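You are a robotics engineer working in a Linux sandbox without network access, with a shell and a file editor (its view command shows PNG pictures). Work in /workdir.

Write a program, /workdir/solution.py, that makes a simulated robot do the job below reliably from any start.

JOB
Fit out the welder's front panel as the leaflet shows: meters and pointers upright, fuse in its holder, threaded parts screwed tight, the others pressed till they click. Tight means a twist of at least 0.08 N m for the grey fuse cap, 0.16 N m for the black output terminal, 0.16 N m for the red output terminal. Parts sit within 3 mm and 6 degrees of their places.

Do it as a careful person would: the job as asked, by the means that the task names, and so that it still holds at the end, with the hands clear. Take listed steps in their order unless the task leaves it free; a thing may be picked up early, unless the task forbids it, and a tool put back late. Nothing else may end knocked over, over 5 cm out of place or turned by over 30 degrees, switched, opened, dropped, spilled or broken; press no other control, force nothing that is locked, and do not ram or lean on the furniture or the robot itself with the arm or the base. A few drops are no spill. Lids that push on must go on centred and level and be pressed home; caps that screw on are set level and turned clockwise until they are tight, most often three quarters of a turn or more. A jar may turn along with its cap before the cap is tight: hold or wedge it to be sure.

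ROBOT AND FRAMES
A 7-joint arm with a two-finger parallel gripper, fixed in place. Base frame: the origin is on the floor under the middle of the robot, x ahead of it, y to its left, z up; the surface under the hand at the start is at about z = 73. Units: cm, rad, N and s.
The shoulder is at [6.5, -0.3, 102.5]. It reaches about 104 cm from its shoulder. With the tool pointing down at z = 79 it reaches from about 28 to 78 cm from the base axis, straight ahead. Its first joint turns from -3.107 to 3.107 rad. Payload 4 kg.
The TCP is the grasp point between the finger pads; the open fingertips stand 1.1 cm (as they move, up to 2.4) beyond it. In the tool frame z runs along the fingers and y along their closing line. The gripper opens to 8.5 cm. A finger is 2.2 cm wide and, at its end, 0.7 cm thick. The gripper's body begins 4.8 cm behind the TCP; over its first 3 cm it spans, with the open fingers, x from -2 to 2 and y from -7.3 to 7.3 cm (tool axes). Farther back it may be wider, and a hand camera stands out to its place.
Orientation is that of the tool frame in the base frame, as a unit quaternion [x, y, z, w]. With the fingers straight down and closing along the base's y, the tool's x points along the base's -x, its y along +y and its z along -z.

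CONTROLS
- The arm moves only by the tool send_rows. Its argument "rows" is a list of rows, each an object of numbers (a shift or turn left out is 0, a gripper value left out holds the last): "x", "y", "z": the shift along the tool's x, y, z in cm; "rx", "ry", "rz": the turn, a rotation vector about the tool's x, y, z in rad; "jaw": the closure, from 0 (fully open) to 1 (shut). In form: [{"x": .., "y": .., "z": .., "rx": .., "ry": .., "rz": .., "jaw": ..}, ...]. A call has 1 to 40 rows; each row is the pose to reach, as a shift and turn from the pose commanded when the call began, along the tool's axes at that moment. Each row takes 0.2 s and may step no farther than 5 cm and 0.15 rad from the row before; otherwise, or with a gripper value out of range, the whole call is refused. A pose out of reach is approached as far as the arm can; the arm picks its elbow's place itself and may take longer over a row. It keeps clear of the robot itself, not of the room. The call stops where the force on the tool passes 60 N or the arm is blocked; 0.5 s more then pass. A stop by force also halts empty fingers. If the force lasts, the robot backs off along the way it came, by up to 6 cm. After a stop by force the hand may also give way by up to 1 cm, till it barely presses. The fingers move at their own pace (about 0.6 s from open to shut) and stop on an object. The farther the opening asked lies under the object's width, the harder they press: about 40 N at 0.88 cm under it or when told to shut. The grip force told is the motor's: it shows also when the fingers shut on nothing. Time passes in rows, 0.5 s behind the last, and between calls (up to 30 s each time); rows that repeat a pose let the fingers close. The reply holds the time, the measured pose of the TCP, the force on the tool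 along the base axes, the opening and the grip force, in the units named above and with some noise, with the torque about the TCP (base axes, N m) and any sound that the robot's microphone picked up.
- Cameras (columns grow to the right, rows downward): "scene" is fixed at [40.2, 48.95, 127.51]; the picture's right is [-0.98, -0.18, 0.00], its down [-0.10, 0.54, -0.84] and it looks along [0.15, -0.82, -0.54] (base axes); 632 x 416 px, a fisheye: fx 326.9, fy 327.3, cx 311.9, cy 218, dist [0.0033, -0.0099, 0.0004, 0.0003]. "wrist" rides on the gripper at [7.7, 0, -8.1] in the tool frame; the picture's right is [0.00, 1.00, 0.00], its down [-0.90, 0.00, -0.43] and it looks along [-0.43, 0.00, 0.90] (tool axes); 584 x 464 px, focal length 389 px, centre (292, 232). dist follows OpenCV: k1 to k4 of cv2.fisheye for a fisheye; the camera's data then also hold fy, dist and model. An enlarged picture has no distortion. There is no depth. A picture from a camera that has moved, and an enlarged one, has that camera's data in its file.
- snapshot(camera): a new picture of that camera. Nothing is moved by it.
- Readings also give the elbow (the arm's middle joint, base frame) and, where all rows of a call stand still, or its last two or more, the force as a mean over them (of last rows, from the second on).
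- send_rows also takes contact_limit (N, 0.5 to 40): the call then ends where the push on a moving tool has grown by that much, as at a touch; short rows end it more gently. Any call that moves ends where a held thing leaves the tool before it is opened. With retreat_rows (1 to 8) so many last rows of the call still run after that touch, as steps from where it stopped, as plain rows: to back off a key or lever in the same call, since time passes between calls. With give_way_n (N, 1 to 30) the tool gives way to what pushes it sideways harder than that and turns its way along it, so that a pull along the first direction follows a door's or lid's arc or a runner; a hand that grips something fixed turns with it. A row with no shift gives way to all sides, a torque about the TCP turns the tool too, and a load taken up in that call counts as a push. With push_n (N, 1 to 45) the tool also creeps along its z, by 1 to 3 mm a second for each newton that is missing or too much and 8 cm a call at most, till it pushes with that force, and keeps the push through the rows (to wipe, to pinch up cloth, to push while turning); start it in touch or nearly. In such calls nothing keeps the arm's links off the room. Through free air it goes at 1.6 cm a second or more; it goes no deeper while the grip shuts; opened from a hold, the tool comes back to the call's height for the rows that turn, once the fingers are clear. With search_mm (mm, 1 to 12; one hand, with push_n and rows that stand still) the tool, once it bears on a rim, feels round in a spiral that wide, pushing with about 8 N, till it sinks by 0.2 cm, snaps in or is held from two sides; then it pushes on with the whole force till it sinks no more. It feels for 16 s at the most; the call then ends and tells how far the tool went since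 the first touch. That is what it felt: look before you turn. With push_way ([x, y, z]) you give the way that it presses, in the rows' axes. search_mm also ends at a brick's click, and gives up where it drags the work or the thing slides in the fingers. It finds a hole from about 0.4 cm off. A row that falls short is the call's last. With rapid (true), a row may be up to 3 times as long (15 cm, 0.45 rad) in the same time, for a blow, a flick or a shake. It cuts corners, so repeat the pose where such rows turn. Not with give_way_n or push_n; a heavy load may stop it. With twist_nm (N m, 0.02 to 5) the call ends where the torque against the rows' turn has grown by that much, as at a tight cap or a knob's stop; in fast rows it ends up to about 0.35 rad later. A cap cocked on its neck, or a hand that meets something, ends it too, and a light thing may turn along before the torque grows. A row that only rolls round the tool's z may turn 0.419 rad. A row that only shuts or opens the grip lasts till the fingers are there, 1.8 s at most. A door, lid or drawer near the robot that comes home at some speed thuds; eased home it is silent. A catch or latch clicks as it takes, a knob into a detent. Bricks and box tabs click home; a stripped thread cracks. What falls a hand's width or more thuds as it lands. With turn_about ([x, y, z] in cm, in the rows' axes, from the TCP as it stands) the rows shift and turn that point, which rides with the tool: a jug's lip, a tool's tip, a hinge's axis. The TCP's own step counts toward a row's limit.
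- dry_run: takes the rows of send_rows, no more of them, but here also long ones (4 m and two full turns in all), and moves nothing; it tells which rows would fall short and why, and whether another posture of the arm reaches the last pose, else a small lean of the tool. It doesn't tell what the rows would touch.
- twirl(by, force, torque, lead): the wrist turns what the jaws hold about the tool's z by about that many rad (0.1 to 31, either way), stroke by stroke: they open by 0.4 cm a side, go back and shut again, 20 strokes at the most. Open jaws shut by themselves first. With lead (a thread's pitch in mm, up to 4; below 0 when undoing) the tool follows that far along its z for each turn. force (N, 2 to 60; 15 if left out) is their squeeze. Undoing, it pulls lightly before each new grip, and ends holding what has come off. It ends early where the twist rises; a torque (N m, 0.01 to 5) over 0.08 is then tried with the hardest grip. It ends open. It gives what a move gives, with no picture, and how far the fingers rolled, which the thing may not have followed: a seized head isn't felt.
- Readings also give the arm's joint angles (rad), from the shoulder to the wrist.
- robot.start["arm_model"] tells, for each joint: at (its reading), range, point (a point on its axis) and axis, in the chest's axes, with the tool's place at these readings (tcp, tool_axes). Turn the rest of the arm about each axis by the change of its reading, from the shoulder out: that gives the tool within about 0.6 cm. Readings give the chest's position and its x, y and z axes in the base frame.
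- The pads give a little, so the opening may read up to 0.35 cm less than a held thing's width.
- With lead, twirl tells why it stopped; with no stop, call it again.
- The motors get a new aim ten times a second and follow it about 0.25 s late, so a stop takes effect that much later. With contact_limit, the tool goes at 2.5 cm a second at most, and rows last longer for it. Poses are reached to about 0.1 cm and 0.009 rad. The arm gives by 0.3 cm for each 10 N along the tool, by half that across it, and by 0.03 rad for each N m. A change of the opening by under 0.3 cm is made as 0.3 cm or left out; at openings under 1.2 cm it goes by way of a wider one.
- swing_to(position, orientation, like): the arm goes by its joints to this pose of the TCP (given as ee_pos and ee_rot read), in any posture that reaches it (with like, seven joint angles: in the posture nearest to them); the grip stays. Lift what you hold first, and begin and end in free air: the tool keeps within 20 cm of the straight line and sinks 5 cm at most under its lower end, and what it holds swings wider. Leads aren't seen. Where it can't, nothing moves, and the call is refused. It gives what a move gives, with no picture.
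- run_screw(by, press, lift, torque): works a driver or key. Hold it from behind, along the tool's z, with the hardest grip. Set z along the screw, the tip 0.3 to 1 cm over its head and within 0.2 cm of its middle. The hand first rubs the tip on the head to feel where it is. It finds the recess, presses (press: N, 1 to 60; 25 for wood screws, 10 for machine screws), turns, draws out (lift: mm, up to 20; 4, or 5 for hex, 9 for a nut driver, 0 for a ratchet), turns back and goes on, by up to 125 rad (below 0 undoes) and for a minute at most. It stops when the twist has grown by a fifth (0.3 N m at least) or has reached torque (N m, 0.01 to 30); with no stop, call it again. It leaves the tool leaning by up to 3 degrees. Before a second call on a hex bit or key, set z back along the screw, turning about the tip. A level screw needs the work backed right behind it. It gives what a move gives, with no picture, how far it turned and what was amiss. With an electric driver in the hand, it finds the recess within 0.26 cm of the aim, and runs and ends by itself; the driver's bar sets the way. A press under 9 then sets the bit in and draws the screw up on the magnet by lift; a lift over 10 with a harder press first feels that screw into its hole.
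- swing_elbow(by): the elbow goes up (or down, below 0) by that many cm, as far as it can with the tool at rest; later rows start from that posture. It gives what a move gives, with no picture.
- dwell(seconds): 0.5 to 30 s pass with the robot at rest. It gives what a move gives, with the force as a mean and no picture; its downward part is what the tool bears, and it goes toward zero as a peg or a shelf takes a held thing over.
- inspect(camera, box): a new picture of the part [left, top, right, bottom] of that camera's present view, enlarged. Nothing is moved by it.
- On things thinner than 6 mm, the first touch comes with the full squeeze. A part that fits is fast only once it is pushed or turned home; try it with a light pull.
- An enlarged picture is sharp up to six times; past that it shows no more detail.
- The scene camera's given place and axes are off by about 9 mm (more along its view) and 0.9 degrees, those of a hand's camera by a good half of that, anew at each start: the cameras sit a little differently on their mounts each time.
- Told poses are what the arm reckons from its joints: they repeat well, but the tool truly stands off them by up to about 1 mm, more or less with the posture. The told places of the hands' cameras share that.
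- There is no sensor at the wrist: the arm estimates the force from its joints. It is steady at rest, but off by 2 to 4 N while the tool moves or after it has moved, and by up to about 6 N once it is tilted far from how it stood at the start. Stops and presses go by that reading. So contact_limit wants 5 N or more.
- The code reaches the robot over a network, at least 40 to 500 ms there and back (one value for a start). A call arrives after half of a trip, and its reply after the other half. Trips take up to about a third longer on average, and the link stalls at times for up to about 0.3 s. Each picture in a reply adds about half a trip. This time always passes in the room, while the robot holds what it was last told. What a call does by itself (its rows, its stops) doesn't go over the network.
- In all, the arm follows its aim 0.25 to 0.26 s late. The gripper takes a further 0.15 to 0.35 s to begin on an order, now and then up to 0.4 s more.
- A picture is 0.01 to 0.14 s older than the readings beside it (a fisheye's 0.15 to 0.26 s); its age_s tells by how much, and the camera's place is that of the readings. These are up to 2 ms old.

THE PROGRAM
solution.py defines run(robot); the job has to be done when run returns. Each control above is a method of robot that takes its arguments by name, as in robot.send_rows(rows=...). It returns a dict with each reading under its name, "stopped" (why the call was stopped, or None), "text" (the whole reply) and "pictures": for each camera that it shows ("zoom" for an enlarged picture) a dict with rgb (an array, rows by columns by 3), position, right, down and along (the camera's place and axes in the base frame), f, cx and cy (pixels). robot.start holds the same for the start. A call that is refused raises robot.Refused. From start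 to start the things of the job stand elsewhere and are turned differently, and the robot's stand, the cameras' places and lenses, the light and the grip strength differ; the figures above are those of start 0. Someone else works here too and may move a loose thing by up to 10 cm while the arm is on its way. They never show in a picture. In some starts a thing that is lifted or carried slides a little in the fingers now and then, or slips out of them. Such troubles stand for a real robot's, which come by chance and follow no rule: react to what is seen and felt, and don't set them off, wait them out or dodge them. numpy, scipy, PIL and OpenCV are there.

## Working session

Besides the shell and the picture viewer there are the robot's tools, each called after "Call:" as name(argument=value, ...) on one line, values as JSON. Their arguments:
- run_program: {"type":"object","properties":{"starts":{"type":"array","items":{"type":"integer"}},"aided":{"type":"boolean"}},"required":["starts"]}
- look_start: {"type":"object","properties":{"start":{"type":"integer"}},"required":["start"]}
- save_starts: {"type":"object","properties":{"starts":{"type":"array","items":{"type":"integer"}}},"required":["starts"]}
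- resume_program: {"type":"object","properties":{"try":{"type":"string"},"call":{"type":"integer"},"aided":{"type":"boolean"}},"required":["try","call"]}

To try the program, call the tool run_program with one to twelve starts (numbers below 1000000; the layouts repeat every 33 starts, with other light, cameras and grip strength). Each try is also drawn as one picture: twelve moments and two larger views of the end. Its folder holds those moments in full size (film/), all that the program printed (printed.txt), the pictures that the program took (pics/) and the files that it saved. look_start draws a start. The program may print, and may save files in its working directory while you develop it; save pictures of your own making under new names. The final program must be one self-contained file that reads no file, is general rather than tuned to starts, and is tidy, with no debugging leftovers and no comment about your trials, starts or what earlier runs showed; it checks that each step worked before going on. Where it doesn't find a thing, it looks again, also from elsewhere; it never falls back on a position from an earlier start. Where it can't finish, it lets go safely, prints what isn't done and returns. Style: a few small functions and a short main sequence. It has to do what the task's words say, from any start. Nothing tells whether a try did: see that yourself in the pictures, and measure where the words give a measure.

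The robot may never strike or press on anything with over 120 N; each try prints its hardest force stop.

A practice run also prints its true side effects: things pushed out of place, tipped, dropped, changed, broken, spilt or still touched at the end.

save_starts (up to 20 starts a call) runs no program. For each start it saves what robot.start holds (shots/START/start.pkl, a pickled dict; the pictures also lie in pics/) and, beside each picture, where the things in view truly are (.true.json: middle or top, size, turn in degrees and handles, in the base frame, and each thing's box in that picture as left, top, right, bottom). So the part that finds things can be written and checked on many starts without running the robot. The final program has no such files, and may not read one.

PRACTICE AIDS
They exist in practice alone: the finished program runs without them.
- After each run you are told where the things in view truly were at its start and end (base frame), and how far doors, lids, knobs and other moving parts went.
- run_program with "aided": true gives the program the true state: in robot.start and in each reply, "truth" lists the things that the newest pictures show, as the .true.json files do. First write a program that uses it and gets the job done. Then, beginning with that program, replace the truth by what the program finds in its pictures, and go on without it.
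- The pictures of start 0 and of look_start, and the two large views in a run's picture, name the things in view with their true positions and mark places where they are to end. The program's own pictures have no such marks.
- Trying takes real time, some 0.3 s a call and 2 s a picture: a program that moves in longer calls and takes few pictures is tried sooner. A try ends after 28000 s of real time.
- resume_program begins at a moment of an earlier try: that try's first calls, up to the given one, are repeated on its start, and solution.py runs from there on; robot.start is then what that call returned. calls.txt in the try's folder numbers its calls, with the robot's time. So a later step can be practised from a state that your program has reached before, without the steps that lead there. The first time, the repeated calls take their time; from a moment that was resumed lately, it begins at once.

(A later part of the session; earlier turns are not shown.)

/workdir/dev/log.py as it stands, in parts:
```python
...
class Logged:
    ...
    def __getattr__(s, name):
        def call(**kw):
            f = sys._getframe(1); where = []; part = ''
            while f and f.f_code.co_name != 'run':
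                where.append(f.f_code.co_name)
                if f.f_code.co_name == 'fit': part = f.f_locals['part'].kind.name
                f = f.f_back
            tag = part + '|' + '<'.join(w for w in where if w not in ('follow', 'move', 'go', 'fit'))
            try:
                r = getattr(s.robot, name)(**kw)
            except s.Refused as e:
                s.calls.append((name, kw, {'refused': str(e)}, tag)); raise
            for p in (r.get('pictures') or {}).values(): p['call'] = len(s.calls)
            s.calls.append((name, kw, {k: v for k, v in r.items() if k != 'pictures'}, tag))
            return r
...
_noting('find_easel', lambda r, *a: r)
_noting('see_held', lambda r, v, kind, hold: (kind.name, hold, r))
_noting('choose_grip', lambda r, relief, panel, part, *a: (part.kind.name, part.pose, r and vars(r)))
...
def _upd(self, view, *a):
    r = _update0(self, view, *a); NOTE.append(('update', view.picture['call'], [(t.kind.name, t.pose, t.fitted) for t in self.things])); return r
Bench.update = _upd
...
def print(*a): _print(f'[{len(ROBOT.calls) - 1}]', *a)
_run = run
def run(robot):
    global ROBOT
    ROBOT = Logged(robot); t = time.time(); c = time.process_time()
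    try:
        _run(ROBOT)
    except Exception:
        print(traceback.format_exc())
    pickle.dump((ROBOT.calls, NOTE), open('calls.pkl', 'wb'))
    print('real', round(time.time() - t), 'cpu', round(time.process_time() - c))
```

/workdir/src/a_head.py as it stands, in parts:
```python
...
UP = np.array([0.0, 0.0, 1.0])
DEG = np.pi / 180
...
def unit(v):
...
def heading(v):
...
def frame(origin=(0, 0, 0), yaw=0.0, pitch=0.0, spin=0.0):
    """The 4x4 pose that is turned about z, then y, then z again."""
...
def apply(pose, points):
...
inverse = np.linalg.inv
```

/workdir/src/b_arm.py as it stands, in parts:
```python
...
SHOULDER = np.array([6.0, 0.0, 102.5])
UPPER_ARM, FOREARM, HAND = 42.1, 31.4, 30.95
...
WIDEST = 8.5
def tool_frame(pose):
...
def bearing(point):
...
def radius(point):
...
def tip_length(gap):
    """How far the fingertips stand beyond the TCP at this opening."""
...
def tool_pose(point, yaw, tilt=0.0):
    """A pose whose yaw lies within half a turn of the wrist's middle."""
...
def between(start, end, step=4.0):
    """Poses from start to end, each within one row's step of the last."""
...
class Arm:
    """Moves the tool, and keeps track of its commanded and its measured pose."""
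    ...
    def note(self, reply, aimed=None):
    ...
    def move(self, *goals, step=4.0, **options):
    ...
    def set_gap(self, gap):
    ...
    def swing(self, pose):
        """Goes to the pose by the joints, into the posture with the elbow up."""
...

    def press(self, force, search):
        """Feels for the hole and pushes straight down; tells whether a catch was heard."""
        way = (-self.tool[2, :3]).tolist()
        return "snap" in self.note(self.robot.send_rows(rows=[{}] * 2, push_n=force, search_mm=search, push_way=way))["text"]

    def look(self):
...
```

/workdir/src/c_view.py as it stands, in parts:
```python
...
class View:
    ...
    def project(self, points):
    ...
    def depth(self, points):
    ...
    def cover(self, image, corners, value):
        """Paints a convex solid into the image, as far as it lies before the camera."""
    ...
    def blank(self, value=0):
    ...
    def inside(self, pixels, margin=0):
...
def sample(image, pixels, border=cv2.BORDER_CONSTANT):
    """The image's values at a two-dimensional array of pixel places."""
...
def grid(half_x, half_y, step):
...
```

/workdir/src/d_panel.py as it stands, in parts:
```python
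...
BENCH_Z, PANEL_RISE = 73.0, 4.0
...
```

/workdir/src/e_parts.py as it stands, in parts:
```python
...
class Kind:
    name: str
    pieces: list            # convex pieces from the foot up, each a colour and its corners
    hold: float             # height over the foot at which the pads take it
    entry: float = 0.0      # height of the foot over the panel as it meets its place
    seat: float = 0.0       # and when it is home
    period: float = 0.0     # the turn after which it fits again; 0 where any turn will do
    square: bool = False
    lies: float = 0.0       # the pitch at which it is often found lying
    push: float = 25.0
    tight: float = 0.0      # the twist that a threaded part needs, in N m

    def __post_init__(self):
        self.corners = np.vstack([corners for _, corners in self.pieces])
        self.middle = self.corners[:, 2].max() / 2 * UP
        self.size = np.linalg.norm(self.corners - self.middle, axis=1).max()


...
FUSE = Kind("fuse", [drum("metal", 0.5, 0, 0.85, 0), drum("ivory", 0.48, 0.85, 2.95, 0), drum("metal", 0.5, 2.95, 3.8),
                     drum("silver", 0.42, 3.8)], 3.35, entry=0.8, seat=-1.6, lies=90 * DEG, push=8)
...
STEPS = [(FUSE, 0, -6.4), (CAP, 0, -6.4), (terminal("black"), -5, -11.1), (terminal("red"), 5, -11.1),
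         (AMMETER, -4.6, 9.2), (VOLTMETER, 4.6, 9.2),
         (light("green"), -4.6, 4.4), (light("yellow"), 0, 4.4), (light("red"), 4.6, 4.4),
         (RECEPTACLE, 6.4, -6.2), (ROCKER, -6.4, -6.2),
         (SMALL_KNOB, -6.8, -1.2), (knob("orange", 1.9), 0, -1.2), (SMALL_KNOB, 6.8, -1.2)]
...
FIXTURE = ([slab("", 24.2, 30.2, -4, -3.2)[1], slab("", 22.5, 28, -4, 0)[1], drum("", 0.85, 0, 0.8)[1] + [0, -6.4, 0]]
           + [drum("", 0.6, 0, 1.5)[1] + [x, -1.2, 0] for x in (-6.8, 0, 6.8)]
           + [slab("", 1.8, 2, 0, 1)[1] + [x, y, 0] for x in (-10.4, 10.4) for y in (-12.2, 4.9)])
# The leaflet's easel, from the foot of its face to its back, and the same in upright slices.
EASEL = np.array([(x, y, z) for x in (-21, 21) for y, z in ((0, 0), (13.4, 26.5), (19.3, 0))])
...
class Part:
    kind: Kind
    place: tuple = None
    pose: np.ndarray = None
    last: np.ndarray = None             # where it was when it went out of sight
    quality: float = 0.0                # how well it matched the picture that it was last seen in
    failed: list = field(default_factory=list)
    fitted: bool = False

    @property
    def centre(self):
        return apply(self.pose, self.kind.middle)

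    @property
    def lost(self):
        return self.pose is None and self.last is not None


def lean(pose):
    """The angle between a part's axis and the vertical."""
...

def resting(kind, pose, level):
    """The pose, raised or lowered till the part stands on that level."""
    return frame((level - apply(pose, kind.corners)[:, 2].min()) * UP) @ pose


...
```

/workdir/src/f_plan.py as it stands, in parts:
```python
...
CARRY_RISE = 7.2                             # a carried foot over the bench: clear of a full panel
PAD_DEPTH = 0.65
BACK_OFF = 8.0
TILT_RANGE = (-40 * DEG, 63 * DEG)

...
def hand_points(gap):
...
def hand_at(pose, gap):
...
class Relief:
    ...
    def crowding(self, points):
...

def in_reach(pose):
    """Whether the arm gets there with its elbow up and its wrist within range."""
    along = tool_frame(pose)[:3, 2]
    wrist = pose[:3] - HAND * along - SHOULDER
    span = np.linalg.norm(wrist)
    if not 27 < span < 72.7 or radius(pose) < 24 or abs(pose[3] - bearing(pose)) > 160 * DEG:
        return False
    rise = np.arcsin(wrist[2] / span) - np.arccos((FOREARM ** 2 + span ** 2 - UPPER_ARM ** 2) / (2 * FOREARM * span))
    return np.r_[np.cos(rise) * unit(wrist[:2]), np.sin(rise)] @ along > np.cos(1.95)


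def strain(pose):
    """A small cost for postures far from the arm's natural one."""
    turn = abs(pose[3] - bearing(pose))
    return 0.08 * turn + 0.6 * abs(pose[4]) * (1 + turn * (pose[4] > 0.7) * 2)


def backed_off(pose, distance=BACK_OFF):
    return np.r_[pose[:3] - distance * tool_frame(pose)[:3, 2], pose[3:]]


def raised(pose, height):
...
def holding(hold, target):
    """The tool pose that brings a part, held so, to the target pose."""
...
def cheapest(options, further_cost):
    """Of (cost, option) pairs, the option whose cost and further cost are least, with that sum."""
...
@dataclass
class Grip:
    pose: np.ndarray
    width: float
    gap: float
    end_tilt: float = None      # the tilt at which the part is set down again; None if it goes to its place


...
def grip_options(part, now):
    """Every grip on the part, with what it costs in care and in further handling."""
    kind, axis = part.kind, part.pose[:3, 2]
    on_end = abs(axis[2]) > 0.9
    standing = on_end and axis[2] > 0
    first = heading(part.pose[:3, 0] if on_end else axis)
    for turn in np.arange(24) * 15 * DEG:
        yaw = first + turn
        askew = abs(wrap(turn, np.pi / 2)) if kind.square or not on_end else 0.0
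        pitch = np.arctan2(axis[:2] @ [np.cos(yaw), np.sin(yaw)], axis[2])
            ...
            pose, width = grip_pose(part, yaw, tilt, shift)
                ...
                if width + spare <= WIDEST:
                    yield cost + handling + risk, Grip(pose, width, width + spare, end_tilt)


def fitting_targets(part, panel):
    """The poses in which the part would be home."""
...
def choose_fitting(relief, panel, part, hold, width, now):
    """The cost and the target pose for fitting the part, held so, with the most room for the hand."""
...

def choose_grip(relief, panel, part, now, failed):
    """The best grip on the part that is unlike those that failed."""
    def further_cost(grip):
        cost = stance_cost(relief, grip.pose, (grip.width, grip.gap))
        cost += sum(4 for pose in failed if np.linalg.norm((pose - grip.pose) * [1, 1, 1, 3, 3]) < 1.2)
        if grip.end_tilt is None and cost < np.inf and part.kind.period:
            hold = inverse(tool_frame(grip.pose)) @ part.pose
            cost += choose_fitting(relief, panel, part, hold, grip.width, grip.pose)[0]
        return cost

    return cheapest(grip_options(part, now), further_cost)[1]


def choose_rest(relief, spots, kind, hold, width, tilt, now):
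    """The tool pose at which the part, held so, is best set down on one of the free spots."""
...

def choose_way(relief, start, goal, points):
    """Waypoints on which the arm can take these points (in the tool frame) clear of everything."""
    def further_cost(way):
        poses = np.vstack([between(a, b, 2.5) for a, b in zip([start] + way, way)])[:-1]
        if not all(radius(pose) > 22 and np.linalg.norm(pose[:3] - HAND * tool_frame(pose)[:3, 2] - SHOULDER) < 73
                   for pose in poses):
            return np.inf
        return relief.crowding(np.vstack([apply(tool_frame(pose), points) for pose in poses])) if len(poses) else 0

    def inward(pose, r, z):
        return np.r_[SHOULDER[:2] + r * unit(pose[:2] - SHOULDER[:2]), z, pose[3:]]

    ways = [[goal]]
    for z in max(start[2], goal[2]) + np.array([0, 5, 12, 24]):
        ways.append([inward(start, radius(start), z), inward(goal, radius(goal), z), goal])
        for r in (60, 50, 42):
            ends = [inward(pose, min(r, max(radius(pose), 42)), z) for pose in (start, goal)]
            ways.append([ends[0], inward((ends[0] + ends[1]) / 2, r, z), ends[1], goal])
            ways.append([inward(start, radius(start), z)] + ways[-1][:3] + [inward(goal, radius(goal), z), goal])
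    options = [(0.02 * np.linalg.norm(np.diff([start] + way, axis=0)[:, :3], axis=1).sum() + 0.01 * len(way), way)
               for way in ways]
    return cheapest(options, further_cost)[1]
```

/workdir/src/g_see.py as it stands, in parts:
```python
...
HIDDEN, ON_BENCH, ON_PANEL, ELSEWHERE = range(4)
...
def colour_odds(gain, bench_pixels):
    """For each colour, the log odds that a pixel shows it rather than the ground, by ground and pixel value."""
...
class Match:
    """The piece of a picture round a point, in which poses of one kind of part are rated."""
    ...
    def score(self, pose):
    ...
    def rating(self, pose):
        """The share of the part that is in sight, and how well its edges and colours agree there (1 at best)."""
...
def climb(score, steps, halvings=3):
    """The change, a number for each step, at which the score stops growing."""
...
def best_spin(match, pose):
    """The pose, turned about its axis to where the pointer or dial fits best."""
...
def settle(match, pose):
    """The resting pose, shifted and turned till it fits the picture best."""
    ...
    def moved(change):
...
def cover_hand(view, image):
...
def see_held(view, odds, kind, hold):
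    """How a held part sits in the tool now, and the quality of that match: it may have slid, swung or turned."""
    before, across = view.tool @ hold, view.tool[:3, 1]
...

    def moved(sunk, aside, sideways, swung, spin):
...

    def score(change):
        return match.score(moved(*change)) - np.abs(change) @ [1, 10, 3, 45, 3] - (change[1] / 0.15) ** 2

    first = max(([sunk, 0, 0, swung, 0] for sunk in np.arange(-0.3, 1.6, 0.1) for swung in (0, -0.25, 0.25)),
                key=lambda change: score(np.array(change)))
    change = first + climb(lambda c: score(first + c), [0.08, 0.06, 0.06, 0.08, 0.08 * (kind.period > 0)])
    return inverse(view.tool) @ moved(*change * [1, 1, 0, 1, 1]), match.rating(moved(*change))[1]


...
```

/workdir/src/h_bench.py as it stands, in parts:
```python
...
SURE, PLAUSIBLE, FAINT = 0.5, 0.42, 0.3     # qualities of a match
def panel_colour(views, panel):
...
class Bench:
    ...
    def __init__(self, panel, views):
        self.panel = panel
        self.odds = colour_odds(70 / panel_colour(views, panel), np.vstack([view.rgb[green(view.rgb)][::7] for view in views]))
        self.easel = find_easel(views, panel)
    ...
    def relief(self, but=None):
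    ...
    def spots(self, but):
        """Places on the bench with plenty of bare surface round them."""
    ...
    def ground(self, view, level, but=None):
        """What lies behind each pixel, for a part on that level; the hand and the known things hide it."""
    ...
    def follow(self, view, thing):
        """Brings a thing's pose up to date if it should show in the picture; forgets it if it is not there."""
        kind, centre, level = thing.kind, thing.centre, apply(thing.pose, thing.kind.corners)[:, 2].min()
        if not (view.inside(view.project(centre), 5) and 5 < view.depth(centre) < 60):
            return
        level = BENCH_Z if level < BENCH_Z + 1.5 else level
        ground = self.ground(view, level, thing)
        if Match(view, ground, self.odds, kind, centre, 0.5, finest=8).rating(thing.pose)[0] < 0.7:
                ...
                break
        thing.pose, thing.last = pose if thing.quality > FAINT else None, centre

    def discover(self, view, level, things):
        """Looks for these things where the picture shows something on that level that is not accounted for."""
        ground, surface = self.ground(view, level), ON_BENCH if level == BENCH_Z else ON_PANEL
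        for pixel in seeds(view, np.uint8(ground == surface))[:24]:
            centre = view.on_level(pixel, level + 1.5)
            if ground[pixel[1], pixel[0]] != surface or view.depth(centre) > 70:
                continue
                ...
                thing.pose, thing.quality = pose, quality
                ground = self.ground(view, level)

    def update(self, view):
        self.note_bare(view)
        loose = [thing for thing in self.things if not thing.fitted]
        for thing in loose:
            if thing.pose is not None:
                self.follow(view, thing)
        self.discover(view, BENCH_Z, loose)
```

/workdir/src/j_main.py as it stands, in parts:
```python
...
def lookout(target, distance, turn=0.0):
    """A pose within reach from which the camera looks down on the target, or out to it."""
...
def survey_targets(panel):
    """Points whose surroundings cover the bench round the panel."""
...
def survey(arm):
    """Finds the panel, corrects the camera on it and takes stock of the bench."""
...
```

View /workdir/view/a.jpg

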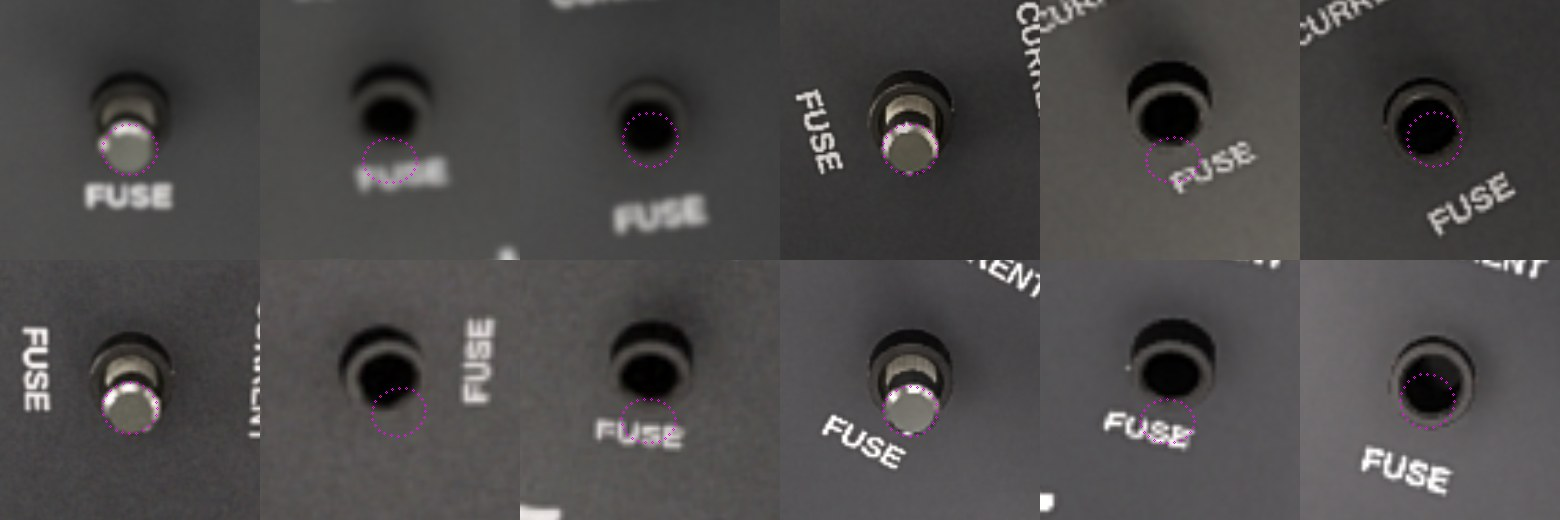

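```bash
cd /workdir && python - <<'E'
s=open('src/g_see.py').read()
s=s.replace('''"""How a held part sits in the tool now, and the quality of that match: it may have slid, swung or turned."""''','''"""How a held part sits in the tool now: it may have slid, swung or turned since it was taken."""''')
s=s.replace("np.arange(-0.3, 1.6, 0.1)","np.arange(-1.0, 1.6, 0.1)")
s=s.replace('''    change = first + climb(lambda c: score(first + c), [0.08, 0.06, 0.06, 0.08, 0.08 * (kind.period > 0)])
    return inverse(view.tool) @ moved(*change * [1, 1, 0, 1, 1]), match.rating(moved(*change))[1]
''','''    if kind.period:
        before = before @ inverse(moved(*first)) @ best_spin(match, moved(*first))
    change = first + climb(lambda c: score(first + c), [0.08, 0.06, 0.06, 0.08, 0.08 * (kind.period > 0)])
    return inverse(view.tool) @ moved(*change * [1, 1, 0, 1, 1])
''')
s=s.replace("np.abs(change) @ [1, 10, 3, 45, 3]","np.abs(change) @ [1, 10, 3, 45, 0]")
open('src/g_see.py','w').write(s)

s=open('src/e_parts.py').read()
s=s.replace("push: float = 25.0","push: float = 36.0")
s=s.replace('''    fitted: bool = False
''','''    in_place: bool = False              # in its hole or on its shaft, but perhaps not yet home
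    fitted: bool = False
''')
s=s.replace('''def resting(kind''','''def end_for_end(kind, pose):
    return pose @ frame(2 * kind.middle, 0, np.pi)


def resting(kind''')
open('src/e_parts.py','w').write(s)

s=open('src/h_bench.py').read()
s=s.replace('''        self.odds = colour_odds(70 / panel_colour(views, panel), np''','''        self.gain = 70 / panel_colour(views, panel)
        self.odds = colour_odds(self.gain, np''')
s=s.replace('''        if not (view.inside(view.project(centre), 5) and 5 < view.depth(centre) < 60):
            return
        level = BENCH_Z if level < BENCH_Z + 1.5 else level
''','''        if thing.in_place or not (view.inside(view.project(centre), 5) and 5 < view.depth(centre) < 60):
            return
        level = BENCH_Z if level < BENCH_Z + 2 else self.panel[2, 3]
''')
s=s.replace('''        thing.pose, thing.last = pose if''','''        if kind is FUSE and pose[:3, 2] @ thing.pose[:3, 2] < -0.5:
            pose = end_for_end(kind, pose)
        thing.pose, thing.last = pose if''')
s=s.replace('''        ground, surface = self.ground(view, level), ON_BENCH if level == BENCH_Z else ON_PANEL
''','''        ground, surface = self.ground(view, level), ON_BENCH if level == BENCH_Z else ON_PANEL
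        for corners in FIXTURE[2:] + HOLES:
            view.cover(ground, apply(self.panel, corners), HIDDEN)
''')
s=s.replace('''                ground = self.ground(view, level)

''','''                for _, corners in kind.pieces:
                    view.cover(ground, apply(pose, corners), HIDDEN)

''')
s=s.replace('''        loose = [thing for thing in self.things if not thing.fitted]
        for thing in loose:
            if thing.pose is not None:
                self.follow(view, thing)
        self.discover(view, BENCH_Z, loose)
''','''        for thing in self.things:
            if thing.pose is not None:
                self.follow(view, thing)
        self.discover(view, BENCH_Z, [thing for thing in self.things if not thing.in_place])

    def shows_in_place(self, view, part, target):
        """Whether the picture has the part at its place."""
        kind = part.kind
        if kind is FUSE:
            bore = apply(self.panel, grid(0.3, 0.3, 0.1) + [*part.place, kind.entry])
            return view.inside(view.project(bore)).all() and (sample(view.rgb, view.project(bore)) * self.gain).mean() > 45
        head = Kind("", [(colour, np.maximum(c, [-9, -9, -kind.seat])) for colour, c in kind.pieces if c[-1, 2] > -kind.seat],
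                    kind.hold, period=kind.period, square=kind.square)
        match = Match(view, cover_hand(view, view.blank(ON_PANEL)), self.odds, head, apply(target, kind.middle), 1.0)
        pose = max((frame(rise * UP) @ target for rise in np.arange(-0.2, 1.1, 0.1)), key=match.score)
        shown, quality = match.rating(settle(match, pose))
        return shown > 0.7 and quality > FAINT
''')
open('src/h_bench.py','w').write(s)
s=open('src/e_parts.py').read()
s=s.replace('''# The leaflet's easel, from''','''HOLES = [kind.pieces[0][1] * [1.1, 1.1, 0] + [x, y, 0] for kind, x, y in STEPS if kind.entry == 0]
# The leaflet's easel, from''')
open('src/e_parts.py','w').write(s)

s=open('src/f_plan.py').read()
a=s.index('def in_reach'); b=s.index('def strain')
s=s[:a]+'''def in_reach(pose):
    """Whether the arm gets there with its elbow up and its wrist bent the natural way."""
    along = tool_frame(pose)[:3, 2]
    wrist = pose[:3] - HAND * along - SHOULDER
    span = np.linalg.norm(wrist)
    if not 27 < span < 72.7 or radius(pose) < 24 or abs(pose[3] - bearing(pose)) > 160 * DEG:
        return False
    rise = np.arcsin(wrist[2] / span) - np.arccos((FOREARM ** 2 + span ** 2 - UPPER_ARM ** 2) / (2 * FOREARM * span))
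    ahead, beside, above = along @ frame((0, 0, 0), heading(wrist), -rise)[:3, :3]
    return ahead > np.cos(1.95) and 0.55 * abs(beside) - above > 0.08


'''+s[b:]
s=s.replace('''class Grip:
    pose: np.ndarray
''','''class Grip:
    pose: np.ndarray
    taken: np.ndarray           # the pose of the part
''')
s=s.replace("Grip(pose, width, width + spare, end_tilt)","Grip(pose, part.pose, width, width + spare, end_tilt)")
s=s.replace('''def choose_grip(relief, panel, part, now, failed):''','''def choose_grip(relief, panel, part, now):''')
s=s.replace("for pose in failed if","for pose in part.failed if")
s=s.replace("@ part.pose\n            cost +=","@ grip.taken\n            cost +=")
s=s.replace('''    return cheapest(grip_options(part, now), further_cost)[1]
''','''    options = list(grip_options(part, now))
    if part.kind is FUSE and lean(part.pose) > 1:
        options += grip_options(Part(FUSE, pose=end_for_end(FUSE, part.pose)), now)
    return cheapest(options, further_cost)[1]
''')
a=s.index('def choose_way')
s=s[:a]+'''def choose_way(relief, start, goal, points):
    """Waypoints on which the arm can take these points (in the tool frame) clear of everything."""
    def further_cost(way):
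        poses = np.vstack([between(a, b, 2.5) for a, b in zip([start] + way, way)])[:-1]
        if len(poses) == 0:
            return 0
        if min(map(radius, poses)) < 22:
            return np.inf
        return (relief.crowding(np.vstack([apply(tool_frame(pose), points) for pose in poses]))
                + sum(not in_reach(pose) for pose in poses))

    def over(pose, z, r=None, tilted=True):
        return np.r_[SHOULDER[:2] + (r or radius(pose)) * unit(pose[:2] - SHOULDER[:2]), z, pose[3], pose[4] * tilted]

    ways = [[goal]]
    for z in max(start[2], goal[2]) + np.array([0, 5, 12, 24]):
        ways.append([over(start, z), over(goal, z), goal])
        for r, tilted in product((60, 50, 42), (True, False)):
            first, last = (over(pose, z, np.clip(radius(pose), 42, r), tilted) for pose in (start, goal))
            ways.append([first, over((first + last) / 2, z, r), last, goal])
            ways.append([over(start, z), *ways[-1][:3], over(goal, z), goal])
    lengths = [np.linalg.norm(np.diff([start] + way, axis=0) * [1, 1, 1, 0, 20], axis=1).sum() for way in ways]
    return cheapest([(0.02 * length + 0.01 * len(way), way) for length, way in zip(lengths, ways)], further_cost)[1]
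'''
open('src/f_plan.py','w').write(s)
s=open('src/b_arm.py').read()
s=s.replace('''    def press(self''','''    def raise_elbow(self):
        if abs(self.reply["joint angles"][2]) > 0.4:
            self.note(self.robot.swing_elbow(by=30), self.aim)

    def press(self''')
open('src/b_arm.py','w').write(s)
E
cat > src/i_work.py <<'E'


# ---------------------------------------------------------------- handling

SQUEEZE = 0.35      # how far under a part's width the jaws are set to carry it


class Setback(Exception):
    """A step did not work and has to be begun again."""


def check_hold(arm):
    """Makes sure that the part is still between the fingers."""
    if arm.reply["stopped"]:
        arm.note(arm.robot.dwell(seconds=0.5))
    if arm.reply["gripper_force"] < 4 or arm.gap < 0.5 * arm.width:
        part, arm.part = arm.part, None
        part.pose, part.last, part.in_place = None, arm.pose[:3], False
        raise Setback("it slipped out of the fingers")


def go(arm, *goals, **options):
    arrived = arm.move(*goals, **options)
    if arm.part:
        check_hold(arm)
    return arrived


def travel(arm, bench, goal):
    """Takes the hand, open or with its part, to the goal by a clear way."""
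    points = hand_points(round(arm.gap, 1) if arm.part else WIDEST)
    if arm.part:
        points = np.vstack([points, apply(arm.hold, arm.part.kind.corners)])
    else:
        arm.raise_elbow()
    way = choose_way(bench.relief(arm.part), arm.pose, goal, points)
    if way is None or not go(arm, *way, gap=None if arm.part else WIDEST):
        raise Setback("the hand did not get through")


def lift(arm):
    """Raises the held part to the height at which it is carried."""
    arm.part.in_place = False
    low = apply(arm.tool @ arm.hold, arm.part.kind.corners)[:, 2].min()
    go(arm, raised(arm.pose, max(BENCH_Z + CARRY_RISE - low, 0.1)), step=2.5)


def let_go(arm, spare):
    """Opens the jaws a little and draws them back along the fingers."""
    if spare:
        arm.set_gap(arm.gap + spare)
    if arm.part:
        arm.part.pose, arm.part = arm.tool @ arm.hold, None
    arm.move(hover(arm.pose))


def search(arm, bench, part):
    """Looks over the bench and the panel, first round the place where the part was last known."""
    home = fitting_targets(part, bench.panel)[0]
    near = [part.last + offset for offset in ([0, 0, 0], [0, 15, 0], [0, -15, 0])] if part.lost else []
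    for distance, turn in ((32, 0), (44, 1.2), (28, -1.2)):
        for target in near + survey_targets(bench.panel) + [home[:3, 3]]:
            try:
                travel(arm, bench, lookout(target, distance, turn))
            except Setback:
                continue
            view = arm.look()
            bench.update(view)
            if part.lost and bench.shows_in_place(view, part, home):
                part.pose, part.in_place = frame(0.3 * UP) @ home, True
            if part.lost:
                bench.discover(view, bench.panel[2, 3], [part])
            if part.pose is not None:
                return
        part.last = home[:3, 3] if part.last is None else part.last
    raise LookupError(f"the {part.kind.name} is nowhere to be seen")


def aim_at(arm, bench, part):
    """Brings the hand over the part, till a fresh look confirms the grip."""
    looked = False
    for _ in range(7):
        if part.pose is None:
            search(arm, bench, part)
            looked = False
        grip = choose_grip(bench.relief(part), bench.panel, part, arm.pose)
        if grip is None:
            part.pose, part.last = None, part.centre
            raise Setback("there is no room for the fingers")
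        part.pose = grip.taken
        if looked and np.linalg.norm((hover(grip.pose) - arm.pose) * [1, 1, 1, 4, 20]) < 2.5:
            return grip
        travel(arm, bench, hover(grip.pose))
        bench.update(arm.look())
        looked = True
    raise Setback("it does not stay in view")


def pinch(arm, width):
    """Closes the jaws gently on something of about this width; tells whether they hold it."""
    for gap in np.arange(width - SQUEEZE, 0.55 * width, -SQUEEZE):
        arm.set_gap(gap)
        if arm.reply["gripper_force"] > 12:
            return True
    return False


def take(arm, bench, part):
    """Closes the fingers on the part."""
    grip = aim_at(arm, bench, part)
    arm.move(hover(grip.pose), backed_off(grip.pose, 5), gap=grip.gap)
    arm.move(grip.pose, contact_limit=7)
    bench.follow(arm.look(), part)
    if part.pose is None or np.abs(apply(part.pose - grip.taken, [[0, 0, 0], 2 * part.kind.middle])).max() > 0.6:
        raise Setback("it is no longer where it was")
    part.failed.append(grip.pose)
    if np.linalg.norm(arm.pose[:3] - grip.pose[:3]) > 0.4:
        raise Setback("the fingers met something")
    if not pinch(arm, grip.width) or (grip.end_tilt is None and abs(arm.gap - grip.width) > 0.6):
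        part.pose, part.last, part.in_place = None, part.centre, False
        raise Setback("the jaws did not close on it")
    part.failed.pop()
    arm.part, arm.width, arm.end_tilt = part, arm.gap, grip.end_tilt
    arm.hold = inverse(arm.tool) @ part.pose
    arm.hold[1, 3] -= apply(arm.hold, part.kind.hold * UP)[1]


def set_down(arm, bench):
    """Sets the held part down on a free spot, upright if the grip allows it."""
    part = arm.part
    lift(arm)
    for looked in (False, True):
        if looked:
            arm.hold = see_held(arm.look(), bench.odds, part.kind, arm.hold)
        tilt, upright = arm.end_tilt or 0.0, np.arctan2(arm.hold[0, 2], -arm.hold[2, 2])
        if abs(arm.hold[1, 2]) < 0.3 and abs(upright - tilt) < 0.8:
            tilt = np.clip(upright, *TILT_RANGE)
        pose = choose_rest(bench.relief(part), bench.spots(part), part.kind, arm.hold, arm.width, tilt, arm.pose)
        if pose is None:
            raise Setback("there is no free spot for it")
        travel(arm, bench, raised(pose, 4))
    go(arm, raised(pose, 1.2))
    go(arm, raised(pose, -0.3), step=0.3, contact_limit=5)
    let_go(arm, 1.6)


# ---------------------------------------------------------------- fitting

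def line_up(arm, bench):
    """Holds the part over its place, allowing for how it sits in the fingers; returns the tool's pose when it is home."""
    part = arm.part
    lift(arm)
    for looked in (False, True):
        if looked:
            arm.hold = see_held(arm.look(), bench.odds, part.kind, arm.hold)
        target = choose_fitting(bench.relief(part), bench.panel, part, arm.hold, arm.width, arm.pose)[1]
        if target is None or abs(holding(arm.hold, target)[4]) > 6 * DEG:
            raise Setback("it sits badly in the fingers")
        home = holding(arm.hold, target)
        travel(arm, bench, raised(home, CARRY_RISE - PANEL_RISE - part.kind.seat))
    return home


def is_fast(arm):
    """Tries the held part with a light pull."""
    start = arm.pose
    go(arm, raised(start, 0.4), step=0.06, contact_limit=6)
    return arm.pose[2] - start[2] < 0.2


def insert(arm, bench):
    """Brings the held part into its place: home, or onto the start of its thread."""
    kind, clicks = arm.part.kind, arm.part.kind.push > 20
    for search_mm in (3, 5, 5):
        home = line_up(arm, bench)
        go(arm, raised(home, kind.entry - kind.seat + 0.3), contact_limit=7)
        if clicks:
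            arm.set_gap(0)
        clicked = arm.press(kind.push, search_mm)
        check_hold(arm)
        sunk = arm.pose[2] - home[2] < (0.9 if kind.tight else 0.4)
        if sunk and (not clicks or clicked or is_fast(arm)):
            return
        if clicks:
            arm.set_gap(arm.width - SQUEEZE)
    raise Setback("it does not go in")


def screw_tight(arm, kind):
    """Turns the part that stands on its thread till it is tight."""
    axis = apply(arm.tool @ arm.hold, kind.hold * UP)
    arm.set_gap(arm.width + 0.8)
    arm.move(tool_pose(axis + (tip_length(arm.width) - PAD_DEPTH) * UP, arm.pose[3]))
    for _ in range(3):
        text = arm.note(arm.robot.twirl(by=22, force=20, torque=2 * kind.tight, lead=2))["text"]
        if "twist at the wrist rose" in text:
            return
    raise Setback("it does not get tight")


def fit(arm, bench, part):
    """Fits one part; one that lies badly goes by way of a free spot on the bench."""
    take(arm, bench, part)
    if arm.end_tilt is not None:
        set_down(arm, bench)
        return
    if not (part.in_place and is_fast(arm)):
        insert(arm, bench)
    target = min(fitting_targets(part, bench.panel), key=lambda t: np.linalg.norm(t - arm.tool @ arm.hold))
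    arm.part, part.pose, part.in_place = None, target, True
    if part.kind.tight:
        screw_tight(arm, part.kind)
    let_go(arm, 0 if part.kind.tight else 0.8)
    view = arm.look()
    bench.update(view)
    if not bench.shows_in_place(view, part, target):
        part.pose, part.last, part.in_place = None, part.centre, False
        raise Setback("it does not show in its place")
    part.fitted = True


def recover(arm, bench):
    """Gets the hand empty and clear, in its natural posture."""
    if arm.part:
        try:
            set_down(arm, bench)
        except Setback:
            if arm.part:
                arm.move(raised(arm.pose, BENCH_Z - arm.pose[2]), contact_limit=5)
    if arm.part or hand_at(arm.pose, arm.gap)[:, 2].min() < BENCH_Z + CARRY_RISE:
        let_go(arm, 1.0 if arm.reply["gripper_force"] > 4 else 0)
    if abs(arm.reply["joint angles"][4]) > 2.2:
        arm.move(raised(arm.pose, 20))
        arm.swing(lookout(bench.panel[:3, 3], 42))
E
python - <<'E'
s=open('/workdir/src/f_plan.py').read()
s=s.replace("BACK_OFF = 8.0\n","")
s=s.replace('''def backed_off(pose, distance=BACK_OFF):
    return np.r_[pose[:3] - distance * tool_frame(pose)[:3, 2], pose[3:]]
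''','''def backed_off(pose, distance):
    return np.r_[pose[:3] - distance * tool_frame(pose)[:3, 2], pose[3:]]


def hover(pose):
    """The pose from which the hand comes in to this one, and to which it draws back."""
    return next(filter(in_reach, (backed_off(pose, 8), backed_off(pose, 6.5))), backed_off(pose, 5))
''')
open('/workdir/src/f_plan.py','w').write(s)
s=open('/workdir/src/j_main.py').read()
a=s.index('def run(')
s=s[:a]+'''def work_on(arm, bench, part):
    """Tries till the part is fitted; tells whether it is."""
    for _ in range(12):
        try:
            fit(arm, bench, part)
        except (Setback, arm.robot.Refused) as setback:
            print(f"{part.kind.name}: {setback}")
            recover(arm, bench)
        if part.fitted:
            return True
    return False


def run(robot):
    arm, done = Arm(robot), 0
    try:
        bench = survey(arm)
        while done < len(STEPS) and work_on(arm, bench, bench.parts[done]):
            done += 1
    except (LookupError, robot.Refused) as trouble:
        print(trouble)
    if done < len(STEPS):
        print("Not fitted:", ", ".join(kind.name for kind, _, _ in STEPS[done:]))
'''
open('/workdir/src/j_main.py','w').write(s)
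s=open('/workdir/dev/log.py').read()
s=s.replace("lambda r, v, kind, hold:","lambda r, v, odds, kind, hold:")
s=s.replace("('follow', 'move', 'go', 'fit')","('follow', 'move', 'go', 'fit', 'work_on')").replace("if f.f_code.co_name == 'fit': part","if f.f_code.co_name == 'work_on': part")
s=s.replace("(t.kind.name, t.pose, t.fitted)","(t.kind.name, t.pose, t.fitted, t.quality)")
open('/workdir/dev/log.py','w').write(s)
E
./build.sh log && python -c "import solution" && for r in 013_start3 012_start7; do python t9.py $r | grep -v seed | grep -v ^view; done
```

```text
1385 solution.pyTraceback (most recent call last):
  File "/workdir/t9.py", line 37, in <module>
    t=time.time(); b=Bench(panel,V); print('time',time.time()-t,n)
                     ~~~~~^^^^^^^^^
  File "<string>", line 931, in __init__
  File "/workdir/t9.py", line 35, in U
    print('view',view.picture['call']); U0(self,view); ims.append(show(view,self))
                                        ~~^^^^^^^^^^^
  File "<string>", line 1014, in update
  File "<string>", line 1001, in discover
  File "/workdir/t9.py", line 31, in locate
    if len(a[3])>1: n[0]+=1; print('   seed',a[4].round(0),r[0].name,round(lean(r[1])/DEG),round(r[2],2),round(time.time()-t,2))
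                                             ^^^^^^^^^^
AttributeError: 'float' object has no attribute 'round'
Traceback (most recent call last):
  File "/workdir/t9.py", line 37, in <module>
    t=time.time(); b=Bench(panel,V); print('time',time.time()-t,n)
                     ~~~~~^^^^^^^^^
  File "<string>", line 931, in __init__
  File "/workdir/t9.py", line 35, in U
    print('view',view.picture['call']); U0(self,view); ims.append(show(view,self))
                                        ~~^^^^^^^^^^^
  File "<string>", line 1014, in update
  File "<string>", line 1001, in discover
  File "/workdir/t9.py", line 31, in locate
    if len(a[3])>1: n[0]+=1; print('   seed',a[4].round(0),r[0].name,round(lean(r[1])/DEG),round(r[2],2),round(time.time()-t,2))
                                             ^^^^^^^^^^
AttributeError: 'float' object has no attribute 'round'
```

```bash
cd /workdir && ls && cat t9.py && cat build.sh && wc -l src/*.py dev/*.py
```

```text
__pycache__
a.log
b.log
ba.py
build.sh
col.pkl
dev
dl.py
explib.py
fix1.npy
hard.pkl
lab.py
pan.py
pan0.pkl
pics
q1.log
q1.pkl
q2.log
q2.pkl
q3.log
q3.pkl
runs
sh.py
sheet.py
shots
side.py
slides.py
solution.py
src
start0
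t1.py
t10.py
t11.py
t12.py
t13.py
t14.py
t15.py
t16.py
t17.py
t2.py
t3.py
t4.py
t5.py
t6.py
t7.py
t8.py
t9.py
tr.py
view
vis.py
from dl import *
def truth_at(calls,k):
    "latest truth per thing up to call k"
    return true_things(calls[k][2].get('truth',[]))
def show(view,bench,ground=True):
    im=view.rgb.copy(); g=bench.ground(view,73)
    e=cv2.morphologyEx(g,cv2.MORPH_GRADIENT,np.ones((2,2)))>0; im[e]=(255,0,255)
    for t in bench.things:
        if t.pose is not None and view.inside(view.project(t.centre)):
            cv2.putText(im,f'{t.kind.name[:9]} {t.quality:.2f}',tuple((view.project(t.centre)+[-30,-16]).astype(int)),0,0.4,(255,255,0),1)
    return im
def errors(bench,truth,view=None):
    out=[]
    for k,p in truth:
        c=apply(p,k.middle)
        if view is not None and not view.inside(view.project(c),10): continue
        ts=[t for t in bench.things if t.kind is k and t.pose is not None]
        if not ts: out.append(f'{k.name}: MISSING'); continue
        t=min(ts,key=lambda t:np.linalg.norm(t.centre-c)); d=t.centre-c
        ang=np.arccos(np.clip(t.pose[:3,2]@p[:3,2],-1,1))/DEG
        sp=wrap(heading(t.pose[:3,1])-heading(p[:3,1]))/DEG if k.period and ang<5 else 0
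        out.append(f'{k.name}: d={d.round(2)} axis={ang:.0f} spin={sp:.1f} q={t.quality:.2f}'+(' <<<' if np.linalg.norm(d[:2])>.4 or ang>12 or abs(sp)>5 else ''))
    return out
if __name__=='__main__':
    run=sys.argv[1]; calls,note,S,err,panel=recal(run)
    ks=[k for k in list(S)[1:] if run<'012' or 'survey' in calls[k][3]]
    V=[view_of(run,calls,S,k,err) for k in ks]
    L0=locate; n=[0]
    def locate(*a,**k):
        t=time.time(); r=L0(*a,**k)
        if len(a[3])>1: n[0]+=1; print('   seed',a[4].round(0),r[0].name,round(lean(r[1])/DEG),round(r[2],2),round(time.time()-t,2))
        return r
    import dl; dl.locate=locate; U0=Bench.update; ims=[]
    def U(self,view):
        print('view',view.picture['call']); U0(self,view); ims.append(show(view,self))
    Bench.update=U
    t=time.time(); b=Bench(panel,V); print('time',time.time()-t,n)
    l=[t for c in calls for t in c[2].get('truth', []) if t['name'] == 'panel leaflet'][0]
    e=frame([*l['centre'][:2], 73], l['yaw'] * DEG) @ frame([0, -9.65, 0]); print('easel',(inverse(e)@b.easel)[:2,3].round(1),round(heading((inverse(e)@b.easel)[:3,0])/DEG,1))
    T={}
    for k in ks:
        for kind,p in truth_at(calls,k): T[kind.name+str(p[:2,3].round(0))]=(kind,p)
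    print('\n'.join(errors(b,T.values())))
    sheet(ims[:9],cols=3,size=(584,464))
#!/bin/bash
# build.sh [dev modules...]  : src/*.py + dev/NAME.py ... -> solution.py
cd /workdir; cat src/*_*.py > solution.py; for m in "$@"; do cat dev/$m.py >> solution.py; done
python3 -m py_compile solution.py && wc -l solution.py
   57 src/a_head.py
  118 src/b_arm.py
   57 src/c_view.py
   79 src/d_panel.py
  137 src/e_parts.py
  229 src/f_plan.py
  226 src/g_see.py
  124 src/h_bench.py
  234 src/i_work.py
   75 src/j_main.py
   49 dev/log.py
   11 dev/names.py
   28 dev/stub.py
   23 dev/survey.py
 1447 total
```

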